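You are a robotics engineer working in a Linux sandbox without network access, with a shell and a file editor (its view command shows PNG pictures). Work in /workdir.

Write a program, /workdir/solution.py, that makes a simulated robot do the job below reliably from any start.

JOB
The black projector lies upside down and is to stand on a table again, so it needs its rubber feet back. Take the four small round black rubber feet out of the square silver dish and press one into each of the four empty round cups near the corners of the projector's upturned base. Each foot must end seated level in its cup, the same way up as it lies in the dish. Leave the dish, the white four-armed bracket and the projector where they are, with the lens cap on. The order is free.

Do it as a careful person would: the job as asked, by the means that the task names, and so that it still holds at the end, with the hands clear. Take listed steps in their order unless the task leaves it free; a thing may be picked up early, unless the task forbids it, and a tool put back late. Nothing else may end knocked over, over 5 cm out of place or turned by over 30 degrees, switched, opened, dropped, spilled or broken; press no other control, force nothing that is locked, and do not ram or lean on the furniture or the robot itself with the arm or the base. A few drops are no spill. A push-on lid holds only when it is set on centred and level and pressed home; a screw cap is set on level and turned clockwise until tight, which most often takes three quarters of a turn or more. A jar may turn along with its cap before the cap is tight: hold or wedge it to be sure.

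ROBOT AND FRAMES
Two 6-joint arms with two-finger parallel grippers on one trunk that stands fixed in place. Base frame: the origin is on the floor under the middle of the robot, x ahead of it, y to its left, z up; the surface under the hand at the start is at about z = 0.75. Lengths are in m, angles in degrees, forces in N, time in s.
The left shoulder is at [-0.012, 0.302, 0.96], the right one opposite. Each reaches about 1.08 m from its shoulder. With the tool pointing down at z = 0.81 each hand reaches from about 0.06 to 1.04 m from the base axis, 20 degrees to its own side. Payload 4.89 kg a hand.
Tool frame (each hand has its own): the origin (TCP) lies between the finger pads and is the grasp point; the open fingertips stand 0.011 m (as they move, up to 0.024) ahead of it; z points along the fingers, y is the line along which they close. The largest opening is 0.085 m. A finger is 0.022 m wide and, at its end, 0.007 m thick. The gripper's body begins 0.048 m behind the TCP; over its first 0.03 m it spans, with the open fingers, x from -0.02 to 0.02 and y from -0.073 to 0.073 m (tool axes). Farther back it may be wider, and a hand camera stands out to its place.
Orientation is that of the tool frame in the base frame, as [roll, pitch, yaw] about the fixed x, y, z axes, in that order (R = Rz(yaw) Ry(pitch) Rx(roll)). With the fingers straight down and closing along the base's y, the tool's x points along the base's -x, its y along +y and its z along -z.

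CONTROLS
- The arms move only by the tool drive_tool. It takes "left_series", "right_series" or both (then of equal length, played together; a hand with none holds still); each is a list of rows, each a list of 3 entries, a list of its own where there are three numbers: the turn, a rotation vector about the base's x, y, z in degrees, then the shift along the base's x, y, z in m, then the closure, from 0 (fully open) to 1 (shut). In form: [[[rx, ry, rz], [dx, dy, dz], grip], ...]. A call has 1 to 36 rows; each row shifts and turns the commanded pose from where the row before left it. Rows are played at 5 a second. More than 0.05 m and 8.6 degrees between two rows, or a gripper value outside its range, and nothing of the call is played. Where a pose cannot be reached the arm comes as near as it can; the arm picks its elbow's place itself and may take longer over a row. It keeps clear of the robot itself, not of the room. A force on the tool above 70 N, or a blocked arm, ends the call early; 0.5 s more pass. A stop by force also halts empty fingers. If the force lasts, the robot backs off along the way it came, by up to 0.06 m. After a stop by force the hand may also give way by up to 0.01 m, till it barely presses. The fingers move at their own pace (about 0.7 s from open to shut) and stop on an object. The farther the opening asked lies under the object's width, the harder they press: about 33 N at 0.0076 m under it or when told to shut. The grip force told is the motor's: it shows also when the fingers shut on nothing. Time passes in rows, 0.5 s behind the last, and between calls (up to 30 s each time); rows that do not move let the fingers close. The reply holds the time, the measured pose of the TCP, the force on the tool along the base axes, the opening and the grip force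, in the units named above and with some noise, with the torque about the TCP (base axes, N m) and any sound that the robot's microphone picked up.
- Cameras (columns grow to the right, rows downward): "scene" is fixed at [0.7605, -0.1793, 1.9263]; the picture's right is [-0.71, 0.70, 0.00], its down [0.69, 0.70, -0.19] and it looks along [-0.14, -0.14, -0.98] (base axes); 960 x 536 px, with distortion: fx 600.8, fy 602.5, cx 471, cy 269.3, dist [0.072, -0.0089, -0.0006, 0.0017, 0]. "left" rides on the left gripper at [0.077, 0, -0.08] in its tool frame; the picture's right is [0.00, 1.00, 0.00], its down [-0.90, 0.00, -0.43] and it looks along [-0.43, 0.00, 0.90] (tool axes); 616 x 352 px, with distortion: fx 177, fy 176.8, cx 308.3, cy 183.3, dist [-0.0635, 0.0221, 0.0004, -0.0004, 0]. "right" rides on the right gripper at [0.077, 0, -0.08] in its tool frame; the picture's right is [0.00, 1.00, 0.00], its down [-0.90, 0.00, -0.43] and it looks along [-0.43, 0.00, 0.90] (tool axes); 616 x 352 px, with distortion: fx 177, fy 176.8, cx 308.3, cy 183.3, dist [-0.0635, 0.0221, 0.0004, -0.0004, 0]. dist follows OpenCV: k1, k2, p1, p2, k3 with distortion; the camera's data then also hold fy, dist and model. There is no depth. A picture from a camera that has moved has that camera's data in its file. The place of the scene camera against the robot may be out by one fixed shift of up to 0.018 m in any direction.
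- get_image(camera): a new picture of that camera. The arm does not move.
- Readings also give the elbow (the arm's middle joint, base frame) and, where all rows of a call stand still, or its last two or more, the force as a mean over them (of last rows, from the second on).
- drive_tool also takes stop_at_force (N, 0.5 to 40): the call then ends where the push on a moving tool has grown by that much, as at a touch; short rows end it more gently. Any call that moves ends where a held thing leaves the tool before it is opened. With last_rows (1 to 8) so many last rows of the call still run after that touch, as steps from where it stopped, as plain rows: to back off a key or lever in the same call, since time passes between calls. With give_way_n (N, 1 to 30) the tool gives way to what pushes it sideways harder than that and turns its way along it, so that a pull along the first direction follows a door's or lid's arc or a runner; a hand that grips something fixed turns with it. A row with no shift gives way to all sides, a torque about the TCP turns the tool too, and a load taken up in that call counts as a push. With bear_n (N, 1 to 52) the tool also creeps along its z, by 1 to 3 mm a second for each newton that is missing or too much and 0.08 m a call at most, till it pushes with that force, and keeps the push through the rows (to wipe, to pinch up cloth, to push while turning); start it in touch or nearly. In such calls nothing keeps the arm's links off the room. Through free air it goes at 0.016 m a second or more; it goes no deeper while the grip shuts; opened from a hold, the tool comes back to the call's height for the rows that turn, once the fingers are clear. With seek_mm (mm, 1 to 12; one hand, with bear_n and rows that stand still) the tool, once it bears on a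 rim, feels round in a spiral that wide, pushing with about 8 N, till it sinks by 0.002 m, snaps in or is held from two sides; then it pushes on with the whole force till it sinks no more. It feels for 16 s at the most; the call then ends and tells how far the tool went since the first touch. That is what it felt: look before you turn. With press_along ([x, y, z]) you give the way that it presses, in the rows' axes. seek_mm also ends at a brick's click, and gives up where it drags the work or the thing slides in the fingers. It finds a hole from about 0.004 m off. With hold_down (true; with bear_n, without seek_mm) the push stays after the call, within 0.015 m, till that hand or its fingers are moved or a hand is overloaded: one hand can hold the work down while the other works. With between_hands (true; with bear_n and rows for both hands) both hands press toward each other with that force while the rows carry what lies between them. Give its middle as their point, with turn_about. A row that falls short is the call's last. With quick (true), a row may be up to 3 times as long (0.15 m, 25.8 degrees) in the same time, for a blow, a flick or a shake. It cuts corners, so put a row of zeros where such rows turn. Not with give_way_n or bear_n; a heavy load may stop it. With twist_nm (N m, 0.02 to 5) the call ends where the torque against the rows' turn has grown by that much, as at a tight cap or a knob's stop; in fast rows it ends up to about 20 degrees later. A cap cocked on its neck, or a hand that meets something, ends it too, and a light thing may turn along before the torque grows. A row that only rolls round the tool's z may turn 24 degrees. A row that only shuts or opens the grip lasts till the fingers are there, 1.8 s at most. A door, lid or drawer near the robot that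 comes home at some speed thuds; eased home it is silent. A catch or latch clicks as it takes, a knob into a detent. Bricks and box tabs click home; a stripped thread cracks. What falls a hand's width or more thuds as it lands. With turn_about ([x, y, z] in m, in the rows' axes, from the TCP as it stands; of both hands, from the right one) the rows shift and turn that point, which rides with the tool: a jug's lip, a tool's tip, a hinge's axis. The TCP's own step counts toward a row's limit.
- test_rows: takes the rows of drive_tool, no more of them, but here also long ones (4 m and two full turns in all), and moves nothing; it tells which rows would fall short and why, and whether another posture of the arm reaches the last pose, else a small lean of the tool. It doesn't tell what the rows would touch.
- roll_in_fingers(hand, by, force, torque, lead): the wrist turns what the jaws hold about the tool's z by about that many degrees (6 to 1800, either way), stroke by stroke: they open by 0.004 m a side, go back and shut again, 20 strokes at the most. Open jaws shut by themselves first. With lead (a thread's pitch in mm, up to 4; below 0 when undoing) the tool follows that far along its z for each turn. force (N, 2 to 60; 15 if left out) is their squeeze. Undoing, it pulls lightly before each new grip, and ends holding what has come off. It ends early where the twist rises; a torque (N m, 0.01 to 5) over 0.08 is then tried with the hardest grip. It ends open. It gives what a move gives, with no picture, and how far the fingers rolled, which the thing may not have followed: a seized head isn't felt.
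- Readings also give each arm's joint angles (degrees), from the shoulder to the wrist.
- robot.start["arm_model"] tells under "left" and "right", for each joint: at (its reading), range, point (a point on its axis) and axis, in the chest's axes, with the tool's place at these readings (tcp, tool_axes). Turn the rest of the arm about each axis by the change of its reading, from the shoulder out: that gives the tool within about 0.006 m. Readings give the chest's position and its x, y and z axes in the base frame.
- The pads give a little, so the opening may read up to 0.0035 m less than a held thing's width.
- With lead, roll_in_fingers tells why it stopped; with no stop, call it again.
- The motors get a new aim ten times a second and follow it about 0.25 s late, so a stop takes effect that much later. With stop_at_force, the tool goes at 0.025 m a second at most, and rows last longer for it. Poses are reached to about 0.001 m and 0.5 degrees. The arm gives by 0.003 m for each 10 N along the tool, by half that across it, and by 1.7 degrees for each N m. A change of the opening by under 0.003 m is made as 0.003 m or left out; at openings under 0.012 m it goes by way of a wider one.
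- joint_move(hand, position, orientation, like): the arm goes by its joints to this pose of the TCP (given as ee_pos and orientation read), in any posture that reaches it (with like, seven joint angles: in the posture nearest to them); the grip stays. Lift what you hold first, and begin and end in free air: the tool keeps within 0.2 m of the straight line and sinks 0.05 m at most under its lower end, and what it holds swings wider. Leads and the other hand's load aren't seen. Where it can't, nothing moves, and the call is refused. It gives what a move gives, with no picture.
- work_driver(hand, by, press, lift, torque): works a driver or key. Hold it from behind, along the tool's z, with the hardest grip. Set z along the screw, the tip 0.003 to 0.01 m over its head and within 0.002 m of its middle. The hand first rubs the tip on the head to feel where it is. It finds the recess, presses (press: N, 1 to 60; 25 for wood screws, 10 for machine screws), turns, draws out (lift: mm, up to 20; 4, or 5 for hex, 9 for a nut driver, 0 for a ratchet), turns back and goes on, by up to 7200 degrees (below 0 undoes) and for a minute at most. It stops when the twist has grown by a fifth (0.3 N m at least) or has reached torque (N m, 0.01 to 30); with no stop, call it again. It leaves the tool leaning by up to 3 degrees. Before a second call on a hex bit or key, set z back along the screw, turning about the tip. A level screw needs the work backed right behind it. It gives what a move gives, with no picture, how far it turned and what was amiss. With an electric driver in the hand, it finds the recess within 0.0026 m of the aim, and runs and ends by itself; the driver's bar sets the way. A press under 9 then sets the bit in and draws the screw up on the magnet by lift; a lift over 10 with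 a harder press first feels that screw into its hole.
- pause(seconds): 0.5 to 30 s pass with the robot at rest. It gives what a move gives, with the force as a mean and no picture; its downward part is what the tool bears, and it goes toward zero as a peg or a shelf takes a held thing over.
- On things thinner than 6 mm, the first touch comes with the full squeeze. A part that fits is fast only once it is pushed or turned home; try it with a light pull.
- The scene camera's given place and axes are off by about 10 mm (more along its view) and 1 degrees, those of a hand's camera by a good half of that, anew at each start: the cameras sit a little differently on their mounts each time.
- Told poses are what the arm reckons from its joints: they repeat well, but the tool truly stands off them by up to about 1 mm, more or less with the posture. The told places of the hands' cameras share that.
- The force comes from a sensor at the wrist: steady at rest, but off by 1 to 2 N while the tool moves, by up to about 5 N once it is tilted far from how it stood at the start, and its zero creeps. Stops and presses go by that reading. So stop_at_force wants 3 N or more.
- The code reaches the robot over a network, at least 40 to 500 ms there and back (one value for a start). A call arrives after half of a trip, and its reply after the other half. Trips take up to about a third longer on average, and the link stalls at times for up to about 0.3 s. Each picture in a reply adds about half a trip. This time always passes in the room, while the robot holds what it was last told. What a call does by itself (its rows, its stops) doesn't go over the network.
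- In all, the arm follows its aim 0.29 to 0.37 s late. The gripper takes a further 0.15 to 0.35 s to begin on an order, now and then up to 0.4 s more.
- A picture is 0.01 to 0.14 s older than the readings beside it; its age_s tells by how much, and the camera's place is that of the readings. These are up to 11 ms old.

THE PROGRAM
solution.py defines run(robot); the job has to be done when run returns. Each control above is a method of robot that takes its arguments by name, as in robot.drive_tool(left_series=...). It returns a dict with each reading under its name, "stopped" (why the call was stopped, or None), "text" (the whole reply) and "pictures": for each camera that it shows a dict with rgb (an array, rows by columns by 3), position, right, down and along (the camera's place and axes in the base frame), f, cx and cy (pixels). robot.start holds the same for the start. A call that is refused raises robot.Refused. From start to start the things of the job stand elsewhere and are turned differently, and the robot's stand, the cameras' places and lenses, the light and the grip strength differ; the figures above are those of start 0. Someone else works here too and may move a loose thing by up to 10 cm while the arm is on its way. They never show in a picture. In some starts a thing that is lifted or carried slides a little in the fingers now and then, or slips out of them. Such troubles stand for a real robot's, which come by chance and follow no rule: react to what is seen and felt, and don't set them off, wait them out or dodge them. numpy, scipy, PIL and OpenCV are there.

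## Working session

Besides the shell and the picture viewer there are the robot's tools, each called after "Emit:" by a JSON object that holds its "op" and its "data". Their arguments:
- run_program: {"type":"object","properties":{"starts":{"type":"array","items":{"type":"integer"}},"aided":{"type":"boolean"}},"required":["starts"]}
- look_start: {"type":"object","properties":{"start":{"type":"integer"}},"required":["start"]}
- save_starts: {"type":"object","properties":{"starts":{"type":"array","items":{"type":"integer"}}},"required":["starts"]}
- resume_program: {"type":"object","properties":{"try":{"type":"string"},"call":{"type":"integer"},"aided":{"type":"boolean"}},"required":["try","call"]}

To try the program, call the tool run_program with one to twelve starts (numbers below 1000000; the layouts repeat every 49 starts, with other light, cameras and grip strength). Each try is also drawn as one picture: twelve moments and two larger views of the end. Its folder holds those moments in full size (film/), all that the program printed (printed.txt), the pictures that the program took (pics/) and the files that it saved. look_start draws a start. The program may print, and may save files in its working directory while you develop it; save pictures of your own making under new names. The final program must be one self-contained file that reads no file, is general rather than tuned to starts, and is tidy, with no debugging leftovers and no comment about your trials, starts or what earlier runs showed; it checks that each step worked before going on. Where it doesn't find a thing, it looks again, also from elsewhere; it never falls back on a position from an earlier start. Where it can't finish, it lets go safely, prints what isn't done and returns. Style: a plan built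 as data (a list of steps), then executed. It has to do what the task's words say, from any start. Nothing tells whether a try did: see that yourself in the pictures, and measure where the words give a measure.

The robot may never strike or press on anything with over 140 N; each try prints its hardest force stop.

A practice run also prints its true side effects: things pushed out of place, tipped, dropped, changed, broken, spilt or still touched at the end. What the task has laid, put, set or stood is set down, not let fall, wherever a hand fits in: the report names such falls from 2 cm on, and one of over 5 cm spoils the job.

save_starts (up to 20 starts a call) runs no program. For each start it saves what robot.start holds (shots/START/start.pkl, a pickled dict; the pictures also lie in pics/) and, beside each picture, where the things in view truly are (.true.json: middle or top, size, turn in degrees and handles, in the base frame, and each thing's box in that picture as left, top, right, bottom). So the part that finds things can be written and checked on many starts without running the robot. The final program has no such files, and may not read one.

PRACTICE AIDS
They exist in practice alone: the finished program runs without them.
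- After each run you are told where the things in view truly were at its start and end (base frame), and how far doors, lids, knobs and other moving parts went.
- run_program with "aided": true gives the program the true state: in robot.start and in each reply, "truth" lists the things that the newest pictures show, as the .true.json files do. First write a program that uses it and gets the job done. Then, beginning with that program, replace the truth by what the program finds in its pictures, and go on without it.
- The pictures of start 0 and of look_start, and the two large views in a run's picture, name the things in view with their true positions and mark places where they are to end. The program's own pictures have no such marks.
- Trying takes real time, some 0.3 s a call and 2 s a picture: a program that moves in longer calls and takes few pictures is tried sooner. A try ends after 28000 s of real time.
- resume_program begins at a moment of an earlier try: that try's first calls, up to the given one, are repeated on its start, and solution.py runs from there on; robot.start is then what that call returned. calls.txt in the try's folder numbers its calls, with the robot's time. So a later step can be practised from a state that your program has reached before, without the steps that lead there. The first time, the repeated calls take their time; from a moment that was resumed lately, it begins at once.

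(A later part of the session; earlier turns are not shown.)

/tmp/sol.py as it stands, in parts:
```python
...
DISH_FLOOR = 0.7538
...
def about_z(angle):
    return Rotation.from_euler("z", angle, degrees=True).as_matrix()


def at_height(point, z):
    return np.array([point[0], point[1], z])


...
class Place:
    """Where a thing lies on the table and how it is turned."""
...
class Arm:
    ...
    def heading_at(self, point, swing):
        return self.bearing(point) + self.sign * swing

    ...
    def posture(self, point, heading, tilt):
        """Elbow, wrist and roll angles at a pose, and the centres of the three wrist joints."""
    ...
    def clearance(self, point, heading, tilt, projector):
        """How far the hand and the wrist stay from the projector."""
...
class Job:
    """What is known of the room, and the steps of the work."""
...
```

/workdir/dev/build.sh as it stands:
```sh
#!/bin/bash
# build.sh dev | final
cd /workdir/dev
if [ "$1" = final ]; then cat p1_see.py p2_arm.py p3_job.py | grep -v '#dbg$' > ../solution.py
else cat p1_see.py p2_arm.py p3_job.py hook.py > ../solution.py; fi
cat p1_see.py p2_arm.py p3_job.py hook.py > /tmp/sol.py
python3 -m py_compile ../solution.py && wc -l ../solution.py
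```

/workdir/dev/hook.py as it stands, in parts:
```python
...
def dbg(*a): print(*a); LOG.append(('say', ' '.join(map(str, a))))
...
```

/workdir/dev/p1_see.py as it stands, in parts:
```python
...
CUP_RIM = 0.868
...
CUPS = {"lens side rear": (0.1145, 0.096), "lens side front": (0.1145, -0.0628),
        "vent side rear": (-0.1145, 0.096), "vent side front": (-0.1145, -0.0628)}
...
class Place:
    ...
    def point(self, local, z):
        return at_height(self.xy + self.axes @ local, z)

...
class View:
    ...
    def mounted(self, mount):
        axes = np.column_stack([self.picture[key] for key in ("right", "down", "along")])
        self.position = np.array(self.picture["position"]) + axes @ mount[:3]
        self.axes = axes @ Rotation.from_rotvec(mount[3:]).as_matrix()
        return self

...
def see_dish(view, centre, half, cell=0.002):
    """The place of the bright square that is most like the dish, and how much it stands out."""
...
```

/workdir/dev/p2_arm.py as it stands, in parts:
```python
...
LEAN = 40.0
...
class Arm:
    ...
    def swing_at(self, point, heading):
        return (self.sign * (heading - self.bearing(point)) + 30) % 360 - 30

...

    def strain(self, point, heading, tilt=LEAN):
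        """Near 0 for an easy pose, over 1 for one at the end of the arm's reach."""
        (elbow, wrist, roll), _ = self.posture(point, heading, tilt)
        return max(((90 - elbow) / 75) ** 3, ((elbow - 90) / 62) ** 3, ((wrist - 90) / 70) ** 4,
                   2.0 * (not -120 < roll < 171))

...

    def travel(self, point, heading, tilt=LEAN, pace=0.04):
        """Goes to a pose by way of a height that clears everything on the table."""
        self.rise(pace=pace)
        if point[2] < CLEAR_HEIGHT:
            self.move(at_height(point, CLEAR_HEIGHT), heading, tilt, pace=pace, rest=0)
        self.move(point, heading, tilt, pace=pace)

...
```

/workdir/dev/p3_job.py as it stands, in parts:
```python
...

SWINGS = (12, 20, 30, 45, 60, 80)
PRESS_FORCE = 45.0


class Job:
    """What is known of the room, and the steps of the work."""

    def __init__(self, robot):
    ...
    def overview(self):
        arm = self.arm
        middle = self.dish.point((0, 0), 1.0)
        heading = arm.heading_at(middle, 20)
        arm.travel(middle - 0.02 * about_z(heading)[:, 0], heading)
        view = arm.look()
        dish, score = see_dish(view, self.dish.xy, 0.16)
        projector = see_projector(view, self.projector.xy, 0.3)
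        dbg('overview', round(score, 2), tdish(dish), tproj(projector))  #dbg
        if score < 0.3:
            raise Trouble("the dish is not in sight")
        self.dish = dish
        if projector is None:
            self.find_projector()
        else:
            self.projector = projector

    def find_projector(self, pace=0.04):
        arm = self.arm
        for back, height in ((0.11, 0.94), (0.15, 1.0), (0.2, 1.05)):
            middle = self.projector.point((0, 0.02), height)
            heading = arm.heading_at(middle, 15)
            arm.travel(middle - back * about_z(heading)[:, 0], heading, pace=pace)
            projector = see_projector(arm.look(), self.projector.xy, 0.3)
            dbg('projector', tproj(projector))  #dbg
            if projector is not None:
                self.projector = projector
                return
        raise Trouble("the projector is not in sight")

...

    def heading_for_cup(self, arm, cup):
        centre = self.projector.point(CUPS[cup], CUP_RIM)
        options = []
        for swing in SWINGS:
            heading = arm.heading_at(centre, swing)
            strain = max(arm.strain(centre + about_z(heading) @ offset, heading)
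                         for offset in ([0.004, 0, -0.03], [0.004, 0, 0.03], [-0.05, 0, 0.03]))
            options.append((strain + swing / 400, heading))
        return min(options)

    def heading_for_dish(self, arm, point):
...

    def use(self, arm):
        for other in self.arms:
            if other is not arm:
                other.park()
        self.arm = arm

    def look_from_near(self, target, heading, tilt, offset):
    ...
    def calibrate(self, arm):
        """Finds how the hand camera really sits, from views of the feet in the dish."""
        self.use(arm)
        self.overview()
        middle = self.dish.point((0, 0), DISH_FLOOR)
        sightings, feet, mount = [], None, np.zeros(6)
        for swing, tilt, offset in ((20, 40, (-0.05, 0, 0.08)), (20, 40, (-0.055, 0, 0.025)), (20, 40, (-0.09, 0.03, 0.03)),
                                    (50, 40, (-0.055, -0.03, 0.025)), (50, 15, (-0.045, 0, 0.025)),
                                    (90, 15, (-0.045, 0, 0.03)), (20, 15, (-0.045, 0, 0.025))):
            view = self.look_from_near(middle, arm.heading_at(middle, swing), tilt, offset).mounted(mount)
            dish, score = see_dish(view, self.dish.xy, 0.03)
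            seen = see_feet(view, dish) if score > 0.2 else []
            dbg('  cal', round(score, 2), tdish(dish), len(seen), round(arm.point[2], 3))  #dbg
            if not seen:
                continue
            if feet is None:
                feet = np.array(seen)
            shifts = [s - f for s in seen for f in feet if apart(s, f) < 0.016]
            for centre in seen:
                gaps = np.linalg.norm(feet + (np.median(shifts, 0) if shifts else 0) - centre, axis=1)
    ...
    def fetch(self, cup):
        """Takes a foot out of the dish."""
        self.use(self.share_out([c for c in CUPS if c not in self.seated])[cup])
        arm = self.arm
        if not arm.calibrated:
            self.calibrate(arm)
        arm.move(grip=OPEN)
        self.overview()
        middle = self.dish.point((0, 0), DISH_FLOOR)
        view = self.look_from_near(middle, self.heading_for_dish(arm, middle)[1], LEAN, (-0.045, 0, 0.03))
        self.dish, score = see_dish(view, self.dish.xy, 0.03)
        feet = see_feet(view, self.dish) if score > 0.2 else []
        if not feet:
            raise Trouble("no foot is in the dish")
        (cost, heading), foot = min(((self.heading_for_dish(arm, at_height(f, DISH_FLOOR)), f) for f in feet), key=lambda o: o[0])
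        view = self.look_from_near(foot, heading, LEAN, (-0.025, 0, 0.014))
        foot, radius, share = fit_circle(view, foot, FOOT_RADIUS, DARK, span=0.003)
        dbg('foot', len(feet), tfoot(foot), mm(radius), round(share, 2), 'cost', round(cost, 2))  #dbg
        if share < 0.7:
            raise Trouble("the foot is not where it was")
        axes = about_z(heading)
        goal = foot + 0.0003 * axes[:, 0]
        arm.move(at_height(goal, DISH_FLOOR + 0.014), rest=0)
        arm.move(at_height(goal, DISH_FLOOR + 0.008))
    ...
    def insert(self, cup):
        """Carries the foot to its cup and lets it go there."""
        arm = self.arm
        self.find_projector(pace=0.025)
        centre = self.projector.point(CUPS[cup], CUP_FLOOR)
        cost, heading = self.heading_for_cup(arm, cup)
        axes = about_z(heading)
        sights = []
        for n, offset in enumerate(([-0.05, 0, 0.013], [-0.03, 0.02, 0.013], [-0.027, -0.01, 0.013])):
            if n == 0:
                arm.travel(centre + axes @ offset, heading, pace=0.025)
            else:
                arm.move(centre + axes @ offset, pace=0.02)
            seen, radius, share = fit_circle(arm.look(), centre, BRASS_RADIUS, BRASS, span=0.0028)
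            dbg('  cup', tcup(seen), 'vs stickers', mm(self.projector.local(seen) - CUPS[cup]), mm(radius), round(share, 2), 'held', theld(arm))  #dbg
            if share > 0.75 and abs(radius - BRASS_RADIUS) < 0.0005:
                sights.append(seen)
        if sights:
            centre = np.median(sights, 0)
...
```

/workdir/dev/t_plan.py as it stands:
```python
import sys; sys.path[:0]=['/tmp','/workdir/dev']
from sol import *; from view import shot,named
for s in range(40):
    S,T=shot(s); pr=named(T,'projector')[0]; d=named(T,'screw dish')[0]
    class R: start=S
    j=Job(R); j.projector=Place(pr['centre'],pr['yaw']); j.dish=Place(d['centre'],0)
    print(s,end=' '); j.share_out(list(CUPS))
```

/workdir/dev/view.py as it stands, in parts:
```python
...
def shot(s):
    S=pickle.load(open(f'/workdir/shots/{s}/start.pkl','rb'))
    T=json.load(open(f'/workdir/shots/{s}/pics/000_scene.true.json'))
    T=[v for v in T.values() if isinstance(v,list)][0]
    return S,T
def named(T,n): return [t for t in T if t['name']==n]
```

```bash
cd /workdir; cat > /tmp/t.py <<'E'
import sys; sys.path[:0]=['/tmp','/workdir/dev']
from sol import *; from view import shot,named
S,T=shot(0)
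class R: start=S
j=Job(R); a=j.arms[0]
for p in ([0.4856,-0.3012,0.868],[0.53,-0.45,.868],[0.53,-0.1,.754]):
    p=np.array(p)
    print(p,[(sw,a.posture(p,a.heading_at(p,sw),40)[0].round().tolist()) for sw in (0,12,45,60,80,100,120,150,180)])
E
python3 /tmp/t.py
```

```text
[ 0.4856 -0.3012  0.868 ] [(0, [156.0, 72.0, 157.0]), (12, [155.0, 62.0, 141.0]), (45, [145.0, 50.0, 94.0]), (60, [138.0, 51.0, 75.0]), (80, [127.0, 56.0, 54.0]), (100, [117.0, 63.0, 38.0]), (120, [109.0, 71.0, 24.0]), (150, [100.0, 84.0, 7.0]), (180, [97.0, 98.0, -10.0])]
[ 0.53  -0.45   0.868] [(0, [151.0, 74.0, 160.0]), (12, [151.0, 64.0, 144.0]), (45, [141.0, 50.0, 98.0]), (60, [134.0, 51.0, 79.0]), (80, [123.0, 55.0, 57.0]), (100, [113.0, 62.0, 40.0]), (120, [104.0, 70.0, 26.0]), (150, [94.0, 84.0, 8.0]), (180, [91.0, 98.0, -9.0])]
[ 0.53  -0.1    0.754] [(0, [136.0, 78.0, 165.0]), (12, [136.0, 68.0, 151.0]), (45, [129.0, 51.0, 108.0]), (60, [123.0, 50.0, 88.0]), (80, [113.0, 53.0, 64.0]), (100, [102.0, 59.0, 45.0]), (120, [91.0, 68.0, 29.0]), (150, [80.0, 82.0, 10.0]), (180, [76.0, 97.0, -8.0])]
```

```bash
cd /workdir; cat > /tmp/t.py <<'E'
import sys; sys.path[:0]=['/tmp','/workdir/dev']
from sol import *; from view import shot,named
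for s in (0,4,16,36,14,28,12):
    S,T=shot(s); pr=named(T,'projector')[0]; d=named(T,'screw dish')[0]
    class R: start=S
    j=Job(R); P=Place(pr['centre'],pr['yaw']); a=j.arms[0 if pr['centre'][1]<0 else 1]
    print(s,a.side,pr['centre'],d['centre'])
    feet=[at_height(np.array(d['centre'])+[x,y,0],DISH_FLOOR) for x in (-.018,.018) for y in (-.018,.018)]
    for sw in (-3,12,30,60,180,210,240,270,300,320):
        p=feet[0]
        print('  ',sw,a.posture(p,a.heading_at(p,sw),40)[0].round(),[ (round(1000*a.clearance(f,a.heading_at(f,sw),40,P)),round(1000*a.clearance(f+about_z(a.heading_at(f,sw))@[-.045,0,.015],a.heading_at(f,sw),40,P))) for f in feet]) if s in (0,36) or sw in (-3,12,300) else 0
E
python3 /tmp/t.py
```

```text
0 right [0.636, -0.359, 0.81] [0.53, -0.1, 0.756]
   -3 [139.  80. 167.] [(4, 0), (37, 24), (-1, -16), (33, 16)]
   12 [140.  67. 150.] [(-3, -22), (29, 3), (-8, -24), (22, 0)]
   30 [137.  56. 127.] [(-19, -24), (6, -7), (-25, -44), (2, -13)]
   60 [127.  50.  86.] [(-29, -45), (-8, -25), (-29, -45), (-13, -30)]
   180 [81. 97. -8.] [(43, 72), (83, 111), (45, 74), (83, 114)]
   210 [ 86. 111. -28.] [(68, 107), (103, 143), (62, 102), (97, 138)]
   240 [ 98. 124. -52.] [(69, 116), (104, 151), (64, 111), (98, 145)]
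   270 [113. 130. -86.] [(68, 112), (93, 137), (63, 107), (85, 129)]
   300 [ 126.  124. -126.] [(52, 87), (61, 100), (30, 70), (44, 82)]
   320 [ 132.  112. -151.] [(34, 61), (51, 86), (28, 45), (24, 63)]
4 right [0.613, -0.33, 0.81] [0.53, -0.05, 0.756]
   -3 [135.  81. 169.] [(28, 13), (12, 44), (4, 6), (-13, 33)]
   12 [135.  68. 151.] [(20, -5), (12, 27), (7, -12), (-11, 19)]
   300 [ 121.  124. -126.] [(40, 79), (52, 90), (22, 61), (40, 76)]
16 right [0.625, -0.285, 0.81] [0.58, -0.05, 0.756]
   -3 [128.  82. 170.] [(-30, -33), (-9, -24), (-29, -45), (-19, -24)]
   12 [128.  69. 153.] [(-42, -45), (-25, -33), (-40, -45), (-23, -40)]
   300 [ 115.  124. -126.] [(-3, 26), (14, 52), (-1, 20), (-1, 33)]
36 left [0.638, 0.323, 0.81] [0.58, 0.0, 0.756]
   -3 [119.  83. 171.] [(-6, 8), (-16, 11), (-18, -2), (-26, -7)]
   12 [119.  71. 155.] [(-22, -2), (-23, 15), (-24, -8), (-24, -1)]
   30 [117.  59. 134.] [(-10, 10), (-9, 5), (-11, 7), (-10, -16)]
   60 [107.  50.  95.] [(20, -5), (-3, -18), (-1, -15), (-22, -39)]
   180 [49. 96. -7.] [(94, 122), (56, 83), (91, 124), (53, 87)]
   210 [ 56. 111. -27.] [(120, 156), (84, 121), (107, 147), (73, 111)]
   240 [ 73. 124. -52.] [(122, 167), (93, 136), (108, 155), (75, 121)]
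   270 [ 91. 130. -87.] [(123, 169), (94, 141), (107, 153), (75, 122)]
   300 [ 105.  124. -126.] [(103, 140), (84, 122), (86, 125), (68, 107)]
   320 [ 112.  113. -150.] [(68, 96), (51, 81), (52, 82), (36, 67)]
14 left [0.661, 0.268, 0.81] [0.63, -0.05, 0.756]
   -3 [107.  84. 173.] [(-21, 15), (-15, 24), (-29, -5), (-29, 1)]
   12 [107.  72. 157.] [(-24, 3), (-21, 6), (-25, -8), (-25, -5)]
   300 [  93.  124. -126.] [(40, 75), (20, 58), (39, 66), (16, 46)]
28 left [0.592, 0.326, 0.81] [0.53, 0.0, 0.756]
   -3 [126.  82. 170.] [(-3, 37), (9, 39), (-23, 14), (-15, 25)]
   12 [126.  70. 154.] [(-11, 26), (1, 14), (-23, 6), (-19, 17)]
   300 [ 112.  124. -126.] [(53, 89), (36, 74), (47, 79), (25, 60)]
12 left [0.745, 0.201, 0.81] [0.63, -0.05, 0.756]
   -3 [107.  84. 173.] [(23, 60), (40, 30), (-3, 44), (16, 18)]
   12 [107.  72. 157.] [(22, 41), (31, 10), (-3, 29), (17, -2)]
   300 [  92.  124. -126.] [(65, 103), (47, 87), (55, 90), (33, 70)]
```

```bash
cd /workdir; python3 - <<'E'
p='dev/p3_job.py'; s=open(p).read()
a=s.index("    def heading_for_cup"); b=s.index("    def use(self")
s=s[:a]+'''    def way_to_cup(self, arm, cup, tilts=LEANS):
        """Cost, heading and tilt of the easiest way for an arm to work at a cup."""
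        centre = self.projector.point(CUPS[cup], CUP_RIM)
        ways = []
        for swing, tilt in itertools.product(CUP_SWINGS, tilts):
            heading = arm.heading_at(centre, swing)
            strain = max(arm.strain(centre + about_z(heading) @ offset, heading, tilt)
                         for offset in ([0.004, 0, -0.03], [0.004, 0, 0.03], [-0.05, 0, 0.03]))
            ways.append((strain + swing / 600 + abs(tilt - LEAN) / 60, heading, tilt))
        return min(ways)

    def way_to_foot(self, arm, point, tilt):
        """Cost and heading of the easiest way for an arm to take a foot, clear of the projector."""
        ways = []
        for swing in FOOT_SWINGS:
            heading = arm.heading_at(point, swing)
            poses = [point + about_z(heading) @ offset for offset in ([0, 0, 0], [-0.025, 0, 0.014])]
            room = min(arm.clearance(p, heading, tilt, self.projector) for p in poses)
            strain = max(arm.strain(p, heading, tilt) for p in poses)
            ways.append((strain + abs(swing - 20) / 1000 + max(0.0, 0.03 - room) / 0.025, heading))
        return min(ways)

    def share_out(self, cups):
        """Which arm does which cup."""
        costs = {}
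        for arm, cup in itertools.product(self.arms, cups):
            at_cup, _, tilt = self.way_to_cup(arm, cup)
            costs[arm, cup] = max(at_cup, self.way_to_foot(arm, self.dish.point((0, 0), DISH_FLOOR), tilt)[0])

        def total(choice):
            each = [costs[pair] for pair in zip(choice, cups)]
            return sum(cost + 10 * (cost > 1.1) for cost in each) + 0.4 * len(set(choice) - {self.arm})
        choice = min(itertools.product(self.arms, repeat=len(cups)), key=total)
        dbg('share', *['%s %.2f cup %d/%d dish %d;' % (a.side[0], costs[a, c], a.swing_at(self.projector.point(CUPS[c], 0), self.way_to_cup(a, c)[1]) + .5, self.way_to_cup(a, c)[2], a.swing_at(self.dish.xy, self.way_to_foot(a, self.dish.point((0, 0), DISH_FLOOR), self.way_to_cup(a, c)[2])[1]) + .5) for a, c in zip(choice, cups)])  #dbg
        return dict(zip(cups, choice))

'''+s[b:]
s=s.replace("SWINGS = (12, 20, 30, 45, 60, 80)\n","LEANS = (LEAN, LEAN + 8)\nCUP_SWINGS = (12, 20, 30, 45, 60, 80, 100, 120)\nFOOT_SWINGS = CUP_SWINGS + (150, 180, 210, 240, 270, 300)\n")
a=s.index("        for swing, tilt, offset in ((20, 40"); b=s.index("            dish, score = see_dish(view, self.dish.xy, 0.03)\n            seen")
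s=s[:a]+'''        swing = arm.swing_at(middle, self.way_to_foot(arm, middle, LEAN)[1])
        for turn, tilt, offset in CALIBRATION_VIEWS:
            heading = arm.heading_at(middle, swing + (turn if swing < 200 else -turn))
            view = self.look_from_near(middle, heading, tilt, offset).mounted(mount)
'''+s[b:]
s=s.replace("PRESS_FORCE = 45.0\n",'''PRESS_FORCE = 45.0
# Views of the dish: turn, tilt, and the fingertips' place ahead, aside and above its middle.
CALIBRATION_VIEWS = ((0, 40, (-0.05, 0, 0.08)), (0, 40, (-0.055, 0, 0.025)), (0, 40, (-0.09, 0.03, 0.03)),
                     (30, 40, (-0.055, -0.03, 0.025)), (30, 15, (-0.045, 0, 0.025)),
                     (70, 15, (-0.045, 0, 0.03)), (0, 15, (-0.045, 0, 0.025)))
''')
s=s.replace("        view = self.look_from_near(middle, self.heading_for_dish(arm, middle)[1], LEAN, (-0.045, 0, 0.03))","        tilt = self.way_to_cup(arm, cup)[2]\n        view = self.look_from_near(middle, self.way_to_foot(arm, middle, tilt)[1], tilt, (-0.045, 0, 0.03))")
s=s.replace("self.heading_for_dish(arm, at_height(f, DISH_FLOOR))","self.way_to_foot(arm, at_height(f, DISH_FLOOR), tilt)")
s=s.replace("self.look_from_near(foot, heading, LEAN,","self.look_from_near(foot, heading, tilt,")
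s=s.replace("cost, heading = self.heading_for_cup(arm, cup)","cost, heading, tilt = self.way_to_cup(arm, cup, [arm.tilt])")
s=s.replace("arm.travel(centre + axes @ offset, heading, pace=0.025)","arm.travel(centre + axes @ offset, heading, tilt, pace=0.025)")
s=s.replace("arm.travel(middle - back * about_z(heading)[:, 0], heading, pace=pace)","arm.travel(middle - back * about_z(heading)[:, 0], heading, arm.tilt, pace=pace)")
s=s.replace("arm.travel(middle - 0.02 * about_z(heading)[:, 0], heading)","arm.travel(middle - 0.02 * about_z(heading)[:, 0], heading, LEAN)")
s=s.replace('''            heading = arm.heading_at(middle, 15)
            arm.travel(middle - back * about_z(heading)[:, 0], heading, arm.tilt, pace=pace)
''','''            headings = [arm.heading_at(middle, swing) for swing in CUP_SWINGS]
            poses = [(middle - back * about_z(heading)[:, 0], heading, arm.tilt) for heading in headings]
            arm.travel(*min(poses, key=lambda pose: max(0.5, arm.strain(*pose))), pace=pace)
''')
open(p,'w').write(s)
p='dev/p2_arm.py'; s=open(p).read()
s=s.replace("not -120 < roll < 171","not -150 < roll < 171").replace("def strain(self, point, heading, tilt=LEAN)","def strain(self, point, heading, tilt)").replace("def travel(self, point, heading, tilt=LEAN,","def travel(self, point, heading, tilt,")
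open(p,'w').write(s)
E
dev/build.sh dev; python3 dev/t_plan.py | awk '{m=0; for(i=4;i<=NF;i+=6) if($i>m)m=$i; if(m>0.5) print}'
```

```text
752 ../solution.py
18 share l 0.63 cup 12/48 dish 30; l 0.44 cup 12/48 dish 30; l 0.11 cup 12/40 dish 45; l 0.11 cup 12/40 dish 45;
19 share l 0.56 cup 12/48 dish 30; l 0.13 cup 12/40 dish 45; l 0.11 cup 12/40 dish 45; l 0.11 cup 12/40 dish 45;
24 share l 0.83 cup 12/48 dish 20; l 0.04 cup 12/40 dish 20; l 0.86 cup 12/48 dish 20; l 0.04 cup 12/40 dish 20;
27 share l 0.30 cup 12/40 dish 45; l 0.11 cup 12/40 dish 45; l 0.62 cup 12/48 dish 30; l 0.11 cup 12/40 dish 45;
30 share r 0.61 cup 12/48 dish 100; r 0.13 cup 12/40 dish 100; r 0.12 cup 12/40 dish 100; r 0.12 cup 12/40 dish 100;
31 share r 0.60 cup 12/48 dish 120; r 0.11 cup 12/40 dish 45; r 0.11 cup 12/40 dish 45; r 0.11 cup 12/40 dish 45;
35 share l 0.50 cup 12/48 dish 20; l 0.62 cup 12/48 dish 20; l 0.07 cup 12/40 dish 30; l 0.07 cup 12/40 dish 30;
37 share r 0.46 cup 12/48 dish 30; r 0.11 cup 12/40 dish 30; l 0.83 cup 12/48 dish 20; l 0.04 cup 12/40 dish 20;
```

Emit:
{"op": "run_program", "data": {"starts": [8,16,24], "aided": true}}

```text
start 8: the program ran to its end; ended at 342 s after 272 calls; force stops 0; side effects: none; picture: runs/011_start8/film.png
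truly, at the start (base frame, m): rubber foot middle [0.598, -0.118, 0.756], turned -90.0 degrees; lens side rear foot cup top [0.944, -0.248, 0.865], turned -87.0 degrees; rubber foot middle [0.562, -0.118, 0.756], turned -90.0 degrees; lens side front foot cup top [0.786, -0.258, 0.865], turned -87.0 degrees; rubber foot middle [0.598, -0.082, 0.756], turned -90.0 degrees; vent side rear foot cup top [0.931, -0.02, 0.865], turned -87.0 degrees; rubber foot middle [0.562, -0.082, 0.756], turned -90.0 degrees; vent side front foot cup top [0.772, -0.029, 0.865], turned -87.0 degrees; screw dish middle [0.58, -0.1, 0.756], turned -90.0 degrees; projector middle [0.842, -0.14, 0.81], turned -87.0 degrees; lens cap middle [0.691, -0.231, 0.822], turned -87.0 degrees; ceiling bracket middle [1.206, -0.34, 0.775], turned -90.0 degrees; focus ring middle [0.701, -0.23, 0.822], turned to 20.0 degrees (shut 0.0, open 120.0); tilt foot middle [0.747, -0.161, 0.857], turned -87.0 degrees
truly, at the end (base frame, m): rubber foot middle [0.945, -0.248, 0.868], turned -179.0 degrees; lens side rear foot cup top [0.944, -0.248, 0.865], turned -87.0 degrees; rubber foot middle [0.787, -0.258, 0.868], turned -142.0 degrees; lens side front foot cup top [0.786, -0.258, 0.865], turned -87.0 degrees; rubber foot middle [0.892, -0.048, 0.862], turned -153.0 degrees; vent side rear foot cup top [0.931, -0.02, 0.865], turned -87.0 degrees; rubber foot middle [0.773, -0.03, 0.868], turned -109.0 degrees; vent side front foot cup top [0.772, -0.029, 0.865], turned -87.0 degrees; screw dish middle [0.58, -0.1, 0.756], turned -90.0 degrees; projector middle [0.842, -0.14, 0.81], turned -87.0 degrees; lens cap middle [0.691, -0.231, 0.822], turned -87.0 degrees; ceiling bracket middle [1.206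, -0.34, 0.775], turned -90.0 degrees
truly, parts that move: focus ring turns from 0 (shut) to 120 (open) degrees: 20 at the start, 20 to 20 on the way, 20 at the end; inner pliers handle turns from 0 (shut) to 172 (open) degrees: -0 at the start, -0 to -0 on the way, -0 at the end; outer pliers handle turns from 0 (shut) to 172 (open) degrees: -0 at the start, -0 to -0 on the way, -0 at the end; first bracket arm slides from -46 (shut) to 24 (open) mm: -0 at the start, -0 to -0 on the way, -0 at the end; console power button slides from 0 (shut) to 2 (open) mm: -0 at the start, -0 to -0 on the way, -0 at the end
.4, -0.7, 3.1], 0)
  try 0 0 [0.  0.2] sunk 1.0 ([0.3, -0.2, 2.7], 0)
  released ([1.0, 0.0, 3.0], 0)
  pressed 42.6 [-0.1 -0.   3.6] [-4.5 -1.4 43.4]
  height 11.4 11.4 level -0.7 ([1.0, 0.0, 3.0], 0)
== lens side front 135.8
share r 0.21 cup 12/40 dish 45; r 0.21 cup 12/40 dish 45; r 0.21 cup 12/40 dish 45;
overview 0.45 ([4.0, -2.0], 84.0) ([1.8, 0.7], 0.7)
foot 3 [-0.2, -0.7, 0.3] 4.9 0.98 cost 0.15
grip floor -0.5 up 1.3 foot at [-0.3 -0.1  1.7] 0.0101 26.8
held [-0.5  0.5  1.7] 0.44 true ([0.5, -0.3, 2.4], 0)
projector ([0.2, 1.3], 0.7)
  cup [-0.2, 0.1] vs stickers [ 0.8 -1.3] 3.4 0.98 held ([0.2, -0.4, 1.4], 0)
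  cup [-0.1, -0.1] vs stickers [ 1.  -1.3] 3.4 1.0 held ([0.6, -0.4, 1.9], 0)
  cup [-0.2, 0.2] vs stickers [ 0.7 -1.3] 3.7 1.0 held ([0.9, -1.2, 1.6], 0)
  level 0.8 ([1.0, -0.8, 2.6], 0)
  try 0 0 [-0.2 -0.1] sunk 1.3 ([0.7, -0.5, 2.5], 0)
  released ([1.0, 0.0, 3.0], 0)
  pressed 42.7 [-0.2  0.4  3.8] [-1.6  1.1 43. ]
  height 11.4 11.1 level -0.4 ([1.0, 0.0, 3.0], 0)
== vent side rear 220.5
share r 0.20 cup 12/40 dish 45; r 0.20 cup 12/40 dish 45;
overview 0.44 ([2.0, -6.0], 12.0) ([1.8, 1.0], 0.7)
foot 2 [-0.1, -0.8, 0.3] 5.1 1.0 cost 0.17
grip floor -0.3 up 1.3 foot at [ 0.  -0.7  1.5] 0.0105 26.9
held [-0.9 -0.   1.5] 0.58 true ([-0.0, -0.4, 1.6], 0)
projector ([0.4, 1.3], 0.8)
STOP stopped in row 2 (right hand): the held thing left the tool; the commanded pose is now the measured one [ 0.2 -0.4  0.3] []
TROUBLE the right arm stopped: stopped in row 2 (right hand): the held thing left the tool; the commanded pose is now the measured one
[([0.945, -0.248, 0.868], 0), ([0.787, -0.258, 0.868], 0), ([0.892, -0.048, 0.862], 0)]
[([0.945, -0.248, 0.868], 0), ([0.787, -0.258, 0.868], 0)]
== vent side front 254.5
share r 0.20 cup 12/40 dish 45; r 0.20 cup 12/40 dish 45;
overview 0.47 ([6.0, -4.0], 18.0) ([1.7, 0.7], 0.9)
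foot 1 [-0.3, -0.7, 0.3] 5.0 1.0 cost 0.26
grip floor -0.4 up 1.1 foot at [-0.1 -0.1  1.8] 0.0105 23.3
held [-0.4 -0.2  1.8] 0.62 true ([1.0, -0.7, 2.3], 0)
projector ([0.3, 1.4], 0.7)
  cup [0.4, -0.5] vs stickers [1.  0.1] 3.4 1.0 held ([1.0, -0.6, 2.5], 0)
  cup [0.1, -1.1] vs stickers [ 1.6 -0.2] 3.4 1.0 held ([1.0, -0.6, 2.2], 0)
  cup [0.1, -0.5] vs stickers [ 1.  -0.2] 3.5 1.0 held ([0.4, -1.0, 2.7], 0)
  level 0.6 ([0.4, -0.9, 2.8], 0)
  try 0 0 [-0.1 -0.4] sunk 1.1 ([0.1, -0.6, 2.5], 0)
  released ([1.0, -1.0, 4.0], 10)
  pressed 44.4 [0.4 0.3 3.6] [-3.1 -0.3 45.1]
  height 11.1 11.1 level -0.3 ([1.0, -1.0, 3.0], 0)

start 16: the program ran to its end; ended at 333 s after 233 calls; force stops 0; side effects: none; picture: runs/011_start16/film.png
truly, at the start (base frame, m): lens side rear foot cup top [0.507, -0.377, 0.865], turned 178.0 degrees; lens side front foot cup top [0.513, -0.218, 0.865], turned 178.0 degrees; vent side rear foot cup top [0.736, -0.385, 0.865], turned 178.0 degrees; vent side front foot cup top [0.742, -0.227, 0.865], turned 178.0 degrees; screw dish middle [0.58, -0.05, 0.756], turned -90.0 degrees; projector middle [0.625, -0.285, 0.81], turned 178.0 degrees; lens cap middle [0.549, -0.127, 0.822], turned 178.0 degrees; ceiling bracket middle [1.206, -0.29, 0.775], turned -90.0 degrees; tilt foot middle [0.613, -0.188, 0.857], turned 178.0 degrees; focus ring middle [0.549, -0.136, 0.822], turned to 20.0 degrees (shut 0.0, open 120.0)
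truly, at the end (base frame, m): lens side rear foot cup top [0.507, -0.377, 0.865], turned 178.0 degrees; rubber foot middle [0.513, -0.219, 0.868], turned -83.0 degrees; lens side front foot cup top [0.513, -0.218, 0.865], turned 178.0 degrees; vent side rear foot cup top [0.736, -0.385, 0.865], turned 178.0 degrees; rubber foot middle [0.741, -0.227, 0.868], turned -71.0 degrees; vent side front foot cup top [0.742, -0.227, 0.865], turned 178.0 degrees; screw dish middle [0.58, -0.05, 0.756], turned -90.0 degrees; projector middle [0.625, -0.285, 0.81], turned 178.0 degrees; lens cap middle [0.549, -0.127, 0.822], turned 178.0 degrees; ceiling bracket middle [1.206, -0.29, 0.775], turned -90.0 degrees
truly, parts that move: focus ring turns from 0 (shut) to 120 (open) degrees: 20 at the start, 20 to 20 on the way, 20 at the end; outer pliers handle turns from 0 (shut) to 172 (open) degrees: -0 at the start, -0 to -0 on the way, -0 at the end; inner pliers handle turns from 0 (shut) to 172 (open) degrees: -0 at the start, -0 to -0 on the way, -0 at the end
8, 0.756], 0), ([0.562, -0.068, 0.756], 0), ([0.598, -0.032, 0.756], 0), ([0.599, -0.193, 0.851], 142)]
[([0.598, -0.068, 0.756], 0), ([0.562, -0.068, 0.756], 0), ([0.598, -0.032, 0.756], 0), ([0.599, -0.193, 0.851], 142)]
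== lens side rear 122.3
share l 0.08 cup 12/40 dish 30; l 0.08 cup 12/40 dish 30; r 0.26 cup 30/40 dish 210; l 0.08 cup 12/40 dish 30;
overview 0.43 ([-4.0, -2.0], 84.0) ([1.1, -2.8], 0.3)
foot 3 [-0.4, -0.7, 0.3] 5.0 1.0 cost 0.05
grip floor 0.3 up 1.2 foot at [-0.4  0.1  1. ] 0.0099 22.8
held [-0.9 -0.6  1. ] 0.54 true ([-1.0, 0.5, 0.8], 0)
SOUND [('heard', 'thud')] 157.0
STOP stopped in row 6 (left hand): the held thing left the tool; the commanded pose is now the measured one [ 1.8 12.5 -4.1] []
TROUBLE the left arm stopped: stopped in row 6 (left hand): the held thing left the tool; the commanded pose is now the measured one
[]
[]
== lens side front 158.2
share l 0.07 cup 12/40 dish 30; l 0.07 cup 12/40 dish 30; r 0.27 cup 30/40 dish 210; l 0.07 cup 12/40 dish 30;
overview 0.43 ([-4.0, -2.0], 0.0) ([0.9, -2.8], 0.4)
foot 2 [-0.5, -0.6, 0.3] 5.0 0.92 cost 0.07
grip floor 0.0 up 1.1 foot at [-0.2  0.4  1.4] 0.0099 22.0
held [-0.5 -0.8  1.4] 0.54 true ([-1.0, 0.1, 1.2], 0)
projector ([0.5, -1.7], 0.4)
  cup [-0.5, -0.9] vs stickers [ 0.4 -1.7] 3.4 1.0 held ([-0.6, 0.5, 1.8], 0)
  cup [-0.6, -1.1] vs stickers [ 0.5 -1.5] 6.2 1.0 held ([-0.3, 0.4, 1.7], 0)
  cup [-0.5, -0.9] vs stickers [ 0.4 -1.7] 6.2 0.88 held ([-0.6, -0.4, 1.3], 0)
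  level 1.4 ([-1.3, -0.2, 2.0], 0)
  try 0 0 [0.4 0.1] sunk 1.3 ([-0.6, 0.4, 1.9], 0)
  released ([0.0, -1.0, 3.0], 0)
  pressed 43.0 [-0.1 -0.3  4.3] [-3.3  3.2 42.1]
  height 11.2 11.3 level 0.2 ([0.0, -1.0, 3.0], 0)
== vent side front 233.2
share l 0.07 cup 12/40 dish 30; r 0.27 cup 30/40 dish 210; l 0.07 cup 12/40 dish 30;
overview 0.44 ([-2.0, -4.0], 84.0) ([1.0, -3.1], 0.3)
foot 1 [-0.7, -0.8, 0.3] 5.1 1.0 cost 0.07
grip floor 0.1 up 1.3 foot at [-0.3 -0.3  1.1] 0.0099 21.9
held [-0.6 -0.6  1.1] 0.52 true ([-1.0, -0.3, 0.9], 0)
projector ([0.7, -1.6], 0.3)
  cup [-0.6, -0.4] vs stickers [0.7 0.2] 3.3 1.0 held ([-1.2, -0.1, 0.2], 0)
  cup [-0.8, -0.2] vs stickers [0.9 0. ] 3.4 1.0 held ([-0.7, -0.4, 0.3], 0)
  cup [-0.6, -0.3] vs stickers [0.7 0.1] 3.3 1.0 held ([-0.8, -0.0, 0.1], 0)
  level 2.4 ([-0.7, -0.2, 1.0], 0)
  try 0 0 [ 0.1 -0.1] sunk 2.3 ([-1.0, -0.1, 0.9], 0)
  released ([-1.0, 0.0, 3.0], 0)
  pressed 42.5 [ 0.5 -0.4  4.4] [-2.8  2.  41.7]
  height 11.2 11.4 level 0.0 ([-1.0, 0.0, 3.0], 0)

start 24: the program ran to its end; ended at 442 s after 320 calls; force stops 0; side effects: none; picture: runs/011_start24/film.png
truly, at the start (base frame, m): lens side rear foot cup top [1.013, -0.041, 0.865], turned -110.0 degrees; lens side front foot cup top [0.864, 0.012, 0.865], turned -110.0 degrees; vent side rear foot cup top [1.091, 0.174, 0.865], turned -110.0 degrees; vent side front foot cup top [0.942, 0.228, 0.865], turned -110.0 degrees; screw dish middle [0.63, -0.05, 0.756], turned -90.0 degrees; projector middle [0.962, 0.099, 0.81], turned -110.0 degrees; lens cap middle [0.788, 0.075, 0.822], turned -110.0 degrees; ceiling bracket middle [1.256, -0.29, 0.775], turned -90.0 degrees
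truly, at the end (base frame, m): rubber foot middle [1.014, -0.041, 0.868], turned -122.0 degrees; lens side rear foot cup top [1.013, -0.041, 0.865], turned -110.0 degrees; rubber foot middle [0.864, 0.012, 0.868], turned -69.0 degrees; lens side front foot cup top [0.864, 0.012, 0.865], turned -110.0 degrees; rubber foot middle [1.09, 0.173, 0.868], turned -52.0 degrees; vent side rear foot cup top [1.091, 0.174, 0.865], turned -110.0 degrees; rubber foot middle [0.942, 0.227, 0.868], turned -43.0 degrees; vent side front foot cup top [0.942, 0.228, 0.865], turned -110.0 degrees; screw dish middle [0.63, -0.05, 0.756], turned -90.0 degrees; projector middle [0.962, 0.099, 0.81], turned -110.0 degrees; lens cap middle [0.788, 0.075, 0.822], turned -110.0 degrees; ceiling bracket middle [1.256, -0.29, 0.775], turned -90.0 degrees
truly, parts that move: focus ring turns from 0 (shut) to 120 (open) degrees: 20 at the start, 20 to 20 on the way, 20 at the end; inner pliers handle turns from 0 (shut) to 172 (open) degrees: -0 at the start, -0 to -0 on the way, -0 at the end; console power button slides from 0 (shut) to 2 (open) mm: -0 at the start, -0 to -0 on the way, -0 at the end; outer pliers handle turns from 0 (shut) to 172 (open) degrees: -0 at the start, -0 to -0 on the way, -0 at the end
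k 1.0 ([-0.2, 0.2, 2.1], 0)
  released ([1.0, 0.0, 4.0], 11)
  pressed 43.3 [0.7 0.1 4.2] [-5.  -3.5 43.3]
  height 11.6 11.7 level -0.2 ([1.0, 0.0, 3.0], 0)
== lens side front 152.7
share l 0.03 cup 12/40 dish 20; l 0.87 cup 12/48 dish 20; l 0.03 cup 12/40 dish 20;
overview 0.51 ([4.0, 0.0], 6.0) ([4.1, 2.4], 0.5)
foot 3 [-0.1, -0.0, 0.3] 5.1 1.0 cost 0.02
grip floor -0.3 up 1.2 foot at [-0.4  0.1  1.6] 0.0104 23.9
held [-0.1 -0.5  1.6] 0.67 true ([-0.1, 0.1, 2.0], 0)
projector ([1.8, 0.3], 0.6)
  cup [0.3, 0.0] vs stickers [ 0.8 -2.2] 3.4 1.0 held ([0.2, -0.6, 1.5], 0)
  cup [-0.2, -0.2] vs stickers [ 1.1 -2.6] 3.3 1.0 held ([-0.1, -0.6, 1.9], 0)
  cup [-0.1, 0.1] vs stickers [ 0.9 -2.6] 3.3 1.0 held ([-0.5, -0.1, 1.8], 0)
  level 0.8 ([-0.2, -0.5, 2.6], 0)
  try 0 0 [-0. -0.] sunk 1.3 ([0.0, 0.1, 2.5], 0)
  released ([0.0, 0.0, 3.0], 0)
  pressed 43.6 [ 1.  -0.7  3.9] [-4.9  1.3 43.6]
  height 11.3 11.4 level -0.8 ([0.0, 0.0, 3.0], 0)
== vent side rear 255.9
share l 0.88 cup 12/48 dish 20; l 0.03 cup 12/40 dish 20;
overview 0.51 ([2.0, 0.0], 6.0) ([3.7, 2.2], 0.6)
foot 2 [-0.3, -0.5, 0.3] 5.3 1.0 cost 0.05
  unsettled [ 0.3 -0.6  0.1]
grip floor -0.3 up 1.0 foot at [ 0.4 -0.   1.8] 0.0104 23.4
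held [ 0.1 -0.8  1.8] 0.6 true ([0.1, 0.5, 2.1], 0)
projector ([1.9, -0.0], 0.6)
  cup [0.3, -0.4] vs stickers [ 1.8 -0.8] 3.4 1.0 held ([-0.2, -0.5, 2.6], 0)
  cup [-0.3, -0.6] vs stickers [ 2.2 -1.2] 3.4 1.0 held ([-0.2, -0.5, 1.8], 0)
  cup [0.0, -0.4] vs stickers [ 1.8 -1. ] 3.4 1.0 held ([0.1, -0.8, 2.8], 0)
  level 0.6 ([-0.1, -0.1, 2.8], 1)
  try 0 0 [-0.2 -0. ] sunk 1.2 ([-0.4, -0.9, 2.7], 1)
  released ([-1.0, -1.0, 3.0], 0)
  pressed 43.4 [ 0.8 -0.   3.6] [-7.8  1.1 43.7]
  height 11.2 11.2 level -0.5 ([-1.0, -1.0, 3.0], 0)
== vent side front 347.3
share l 0.04 cup 12/40 dish 20;
overview 0.52 ([2.0, 0.0], 0.0) ([4.3, 2.4], 0.6)
foot 1 [-0.3, -0.5, 0.3] 5.2 1.0 cost 0.06
grip floor -0.2 up 1.2 foot at [ 0.  -0.3  1.5] 0.01 23.2
held [-0.5 -0.7  1.5] 0.6 true ([-0.4, 0.2, 1.9], 0)
projector ([1.7, 0.4], 0.5)
  cup [-0.4, -1.0] vs stickers [ 1.6 -0.7] 3.4 1.0 held ([-0.6, -0.6, 1.8], 0)
  cup [-0.3, -1.1] vs stickers [ 1.6 -0.6] 3.4 1.0 held ([-0.3, 0.0, 1.9], 0)
  cup [-0.5, -0.6] vs stickers [ 1.3 -0.9] 3.3 1.0 held ([-0.2, -0.5, 2.4], 0)
  level 0.8 ([0.0, 0.3, 1.6], 0)
  try 0 0 [0.  0.2] sunk 1.2 ([-0.1, -0.0, 2.4], 0)
  released ([0.0, -1.0, 3.0], 0)
  pressed 44.0 [ 0.6 -0.3  3.6] [-4.2  0.  43.7]
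  height 11.4 11.5 level -0.6 ([0.0, -1.0, 3.0], 0)
```

```bash
cd /workdir; for s in 16 8 24; do echo "--- $s"; grep -v "^share" runs/011_start$s/printed.txt | sed '/== lens side rear 122/q;/== lens side front/q' | cut -c1-210; done
```

```text
--- 16
overview 0.39 ([6.0, 0.0], 0.0) ([3.2, 2.0], 0.3)
  cal 0.47 ([2.0, -4.0], 0.0) 3 0.834
  cal 0.67 ([0.0, -2.0], 6.0) 3 0.779
  cal 0.66 ([0.0, -4.0], 0.0) 3 0.784
  cal 0.67 ([0.0, -2.0], 6.0) 4 0.779
  cal 0.73 ([-4.0, -2.0], 0.0) 4 0.779
  cal 0.68 ([-2.0, -2.0], 84.0) 4 0.784
  cal 0.73 ([-2.0, -4.0], 6.0) 4 0.779
calibrated left 19 0.08 [ 0.4  0.3 -0.2] [ 0.3   0.48 -0.01] [[-0.4, -0.7, 0.8], [-0.4, -0.6, 1.1], [-0.4, -0.5, 1.1]]
overview 0.5 ([4.0, 0.0], 84.0) None
projector ([1.4, -1.0], 0.0)
  cal 0.69 ([-2.0, -6.0], 6.0) 3 0.834
  cal 0.88 ([-2.0, -2.0], 0.0) 4 0.779
  cal 0.77 ([-4.0, -4.0], 0.0) 2 0.784
  cal 0.87 ([-4.0, 0.0], 0.0) 4 0.779
  cal 0.76 ([-6.0, -4.0], 0.0) 4 0.779
  cal 0.74 ([-6.0, -4.0], 0.0) 4 0.784
  cal 0.77 ([-2.0, -2.0], 84.0) 4 0.779
calibrated right 19 0.1 [-1.2  0.1 -3.8] [-0.21 -0.01 -0.31] [[-0.7, -0.8, 0.3], [-0.8, -0.7, 0.6], [-0.8, -0.8, -0.0]]
== vent side rear 78.6
overview 0.48 ([0.0, 0.0], 84.0) None
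projector ([-0.1, -0.6], 0.3)
foot 4 [-1.0, -0.8, 0.3] 5.0 0.94 cost 0.26
grip floor 0.0 up 1.1 foot at [-0.5 -0.2  1.4] 0.0102 22.6
held [-0.5 -0.1  1.4] 0.56 true ([-1.3, 0.4, 1.5], 0)
STOP stopped in row 21 (right hand): the held thing left the tool; the commanded pose is now the measured one [  9.2 176.8 -22.8] []
TROUBLE the right arm stopped: stopped in row 21 (right hand): the held thing left the tool; the commanded pose is now the measured one
[([0.598, -0.068, 0.756], 0), ([0.562, -0.068, 0.756], 0), ([0.598, -0.032, 0.756], 0), ([0.599, -0.193, 0.851], 142)]
[([0.598, -0.068, 0.756], 0), ([0.562, -0.068, 0.756], 0), ([0.598, -0.032, 0.756], 0), ([0.599, -0.193, 0.851], 142)]
== lens side rear 122.3
--- 8
overview 0.44 ([20.0, 2.0], 0.0) ([4.5, 5.8], 1.3)
  cal 0.79 ([8.0, 4.0], 0.0) 3 0.834
  cal 0.77 ([6.0, 2.0], 0.0) 4 0.779
  cal 0.83 ([6.0, 6.0], 0.0) 4 0.784
  cal 0.58 ([0.0, 6.0], 0.0) 4 0.859
  cal 0.86 ([-2.0, 0.0], 0.0) 4 0.779
  cal 0.8 ([0.0, 0.0], 0.0) 4 0.824
  cal 0.75 ([-6.0, 0.0], 0.0) 4 0.779
calibrated right 21 0.1 [ -5.1   2.4 -13. ] [-0.57 -0.36  0.58] [[-0.4, -0.5, 0.3], [-0.2, -0.4, 0.2], [-0.2, -0.7, 0.5]]
== lens side rear 39.5
overview 0.34 ([10.0, -4.0], 0.0) ([1.9, 0.8], 0.8)
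foot 4 [0.0, -0.9, 0.3] 4.9 0.96 cost 0.14
grip floor -0.6 up 1.2 foot at [-0.5  0.4  1.9] 0.0105 26.2
held [-0.6  0.3  1.9] 0.52 true ([0.3, 0.1, 1.8], 0)
projector ([0.3, 1.1], 0.8)
  cup [0.1, -0.2] vs stickers [ 1.3 -1.6] 3.4 0.98 held ([0.6, -1.0, 2.7], 0)
  cup [0.2, -0.5] vs stickers [ 1.6 -1.5] 3.4 1.0 held ([0.5, -0.6, 2.5], 0)
  cup [0.1, -0.4] vs stickers [ 1.5 -1.7] 3.5 1.0 held ([0.3, -0.1, 2.6], 0)
  level 0.3 ([0.4, -0.7, 3.1], 0)
  try 0 0 [0.  0.2] sunk 1.0 ([0.3, -0.2, 2.7], 0)
  released ([1.0, 0.0, 3.0], 0)
  pressed 42.6 [-0.1 -0.   3.6] [-4.5 -1.4 43.4]
  height 11.4 11.4 level -0.7 ([1.0, 0.0, 3.0], 0)
== lens side front 135.8
--- 24
overview 0.45 ([-10.0, -2.0], 6.0) ([4.0, 3.4], 0.4)
  cal 0.85 ([-4.0, -2.0], 0.0) 4 0.834
  cal 0.87 ([-4.0, -4.0], 0.0) 4 0.779
  cal 0.92 ([-2.0, -2.0], 0.0) 4 0.784
  cal 0.88 ([-4.0, 0.0], 6.0) 4 0.779
  cal 0.84 ([2.0, -2.0], 0.0) 4 0.779
  cal 0.76 ([-4.0, 0.0], 0.0) 4 0.784
  cal 0.83 ([0.0, -2.0], 0.0) 4 0.779
calibrated left 28 0.14 [-1.9 -1.6  6.9] [-0.06 -0.51 -0.07] [[-0.1, -0.3, 1.2], [-0.2, -0.3, 1.3], [-0.0, -0.3, 1.4], [-0.1, -0.3, 1.3]]
overview 0.55 ([-2.0, -2.0], 6.0) None
projector None
projector ([8.7, -2.4], 0.1)
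  cal 0.74 ([4.0, 2.0], 6.0) 4 0.834
  cal 0.61 ([4.0, 4.0], 0.0) 4 0.779
  cal 0.77 ([6.0, 0.0], 0.0) 3 0.784
  cal 0.75 ([4.0, 0.0], 0.0) 4 0.779
  cal 0.82 ([-4.0, 0.0], 84.0) 4 0.779
  cal 0.75 ([-2.0, 0.0], 84.0) 4 0.784
  cal 0.93 ([0.0, 0.0], 0.0) 4 0.779
calibrated right 27 0.16 [-0.9 -0.5 12. ] [-0.21 -0.38 -0.29] [[0.4, -0.9, 0.5], [0.4, -0.8, 0.1], [0.5, -0.9, 0.5], [0.4, -0.8, 0.5]]
== lens side rear 73.0
overview 0.56 ([0.0, 0.0], 0.0) ([0.7, 0.6], 0.5)
foot 4 [0.7, -1.2, 0.3] 5.2 1.0 cost 0.1
grip floor -0.0 up 1.1 foot at [-0.5  0.2  1.4] 0.0104 24.1
held [-0.3 -1.4  1.4] 0.69 true ([-0.2, 0.1, 1.6], 0)
projector ([1.1, -0.3], 0.6)
  cup [1.0, -1.5] vs stickers [ 1.8 -1. ] 3.5 1.0 held ([-0.3, 0.2, 2.4], 1)
  cup [0.9, -1.8] vs stickers [ 2. -1.] 3.4 1.0 held ([-0.0, -0.1, 2.1], 1)
  cup [1.1, -1.6] vs stickers [ 1.8 -0.9] 3.3 1.0 held ([0.2, 0.5, 2.2], 1)
  level 1.0 ([0.6, 0.7, 2.4], 0)
  try 0 0 [0.1 0.3] sunk 1.0 ([-0.2, 0.2, 2.1], 0)
  released ([1.0, 0.0, 4.0], 11)
  pressed 43.3 [0.7 0.1 4.2] [-5.  -3.5 43.3]
  height 11.6 11.7 level -0.2 ([1.0, 0.0, 3.0], 0)
== lens side front 152.7
```

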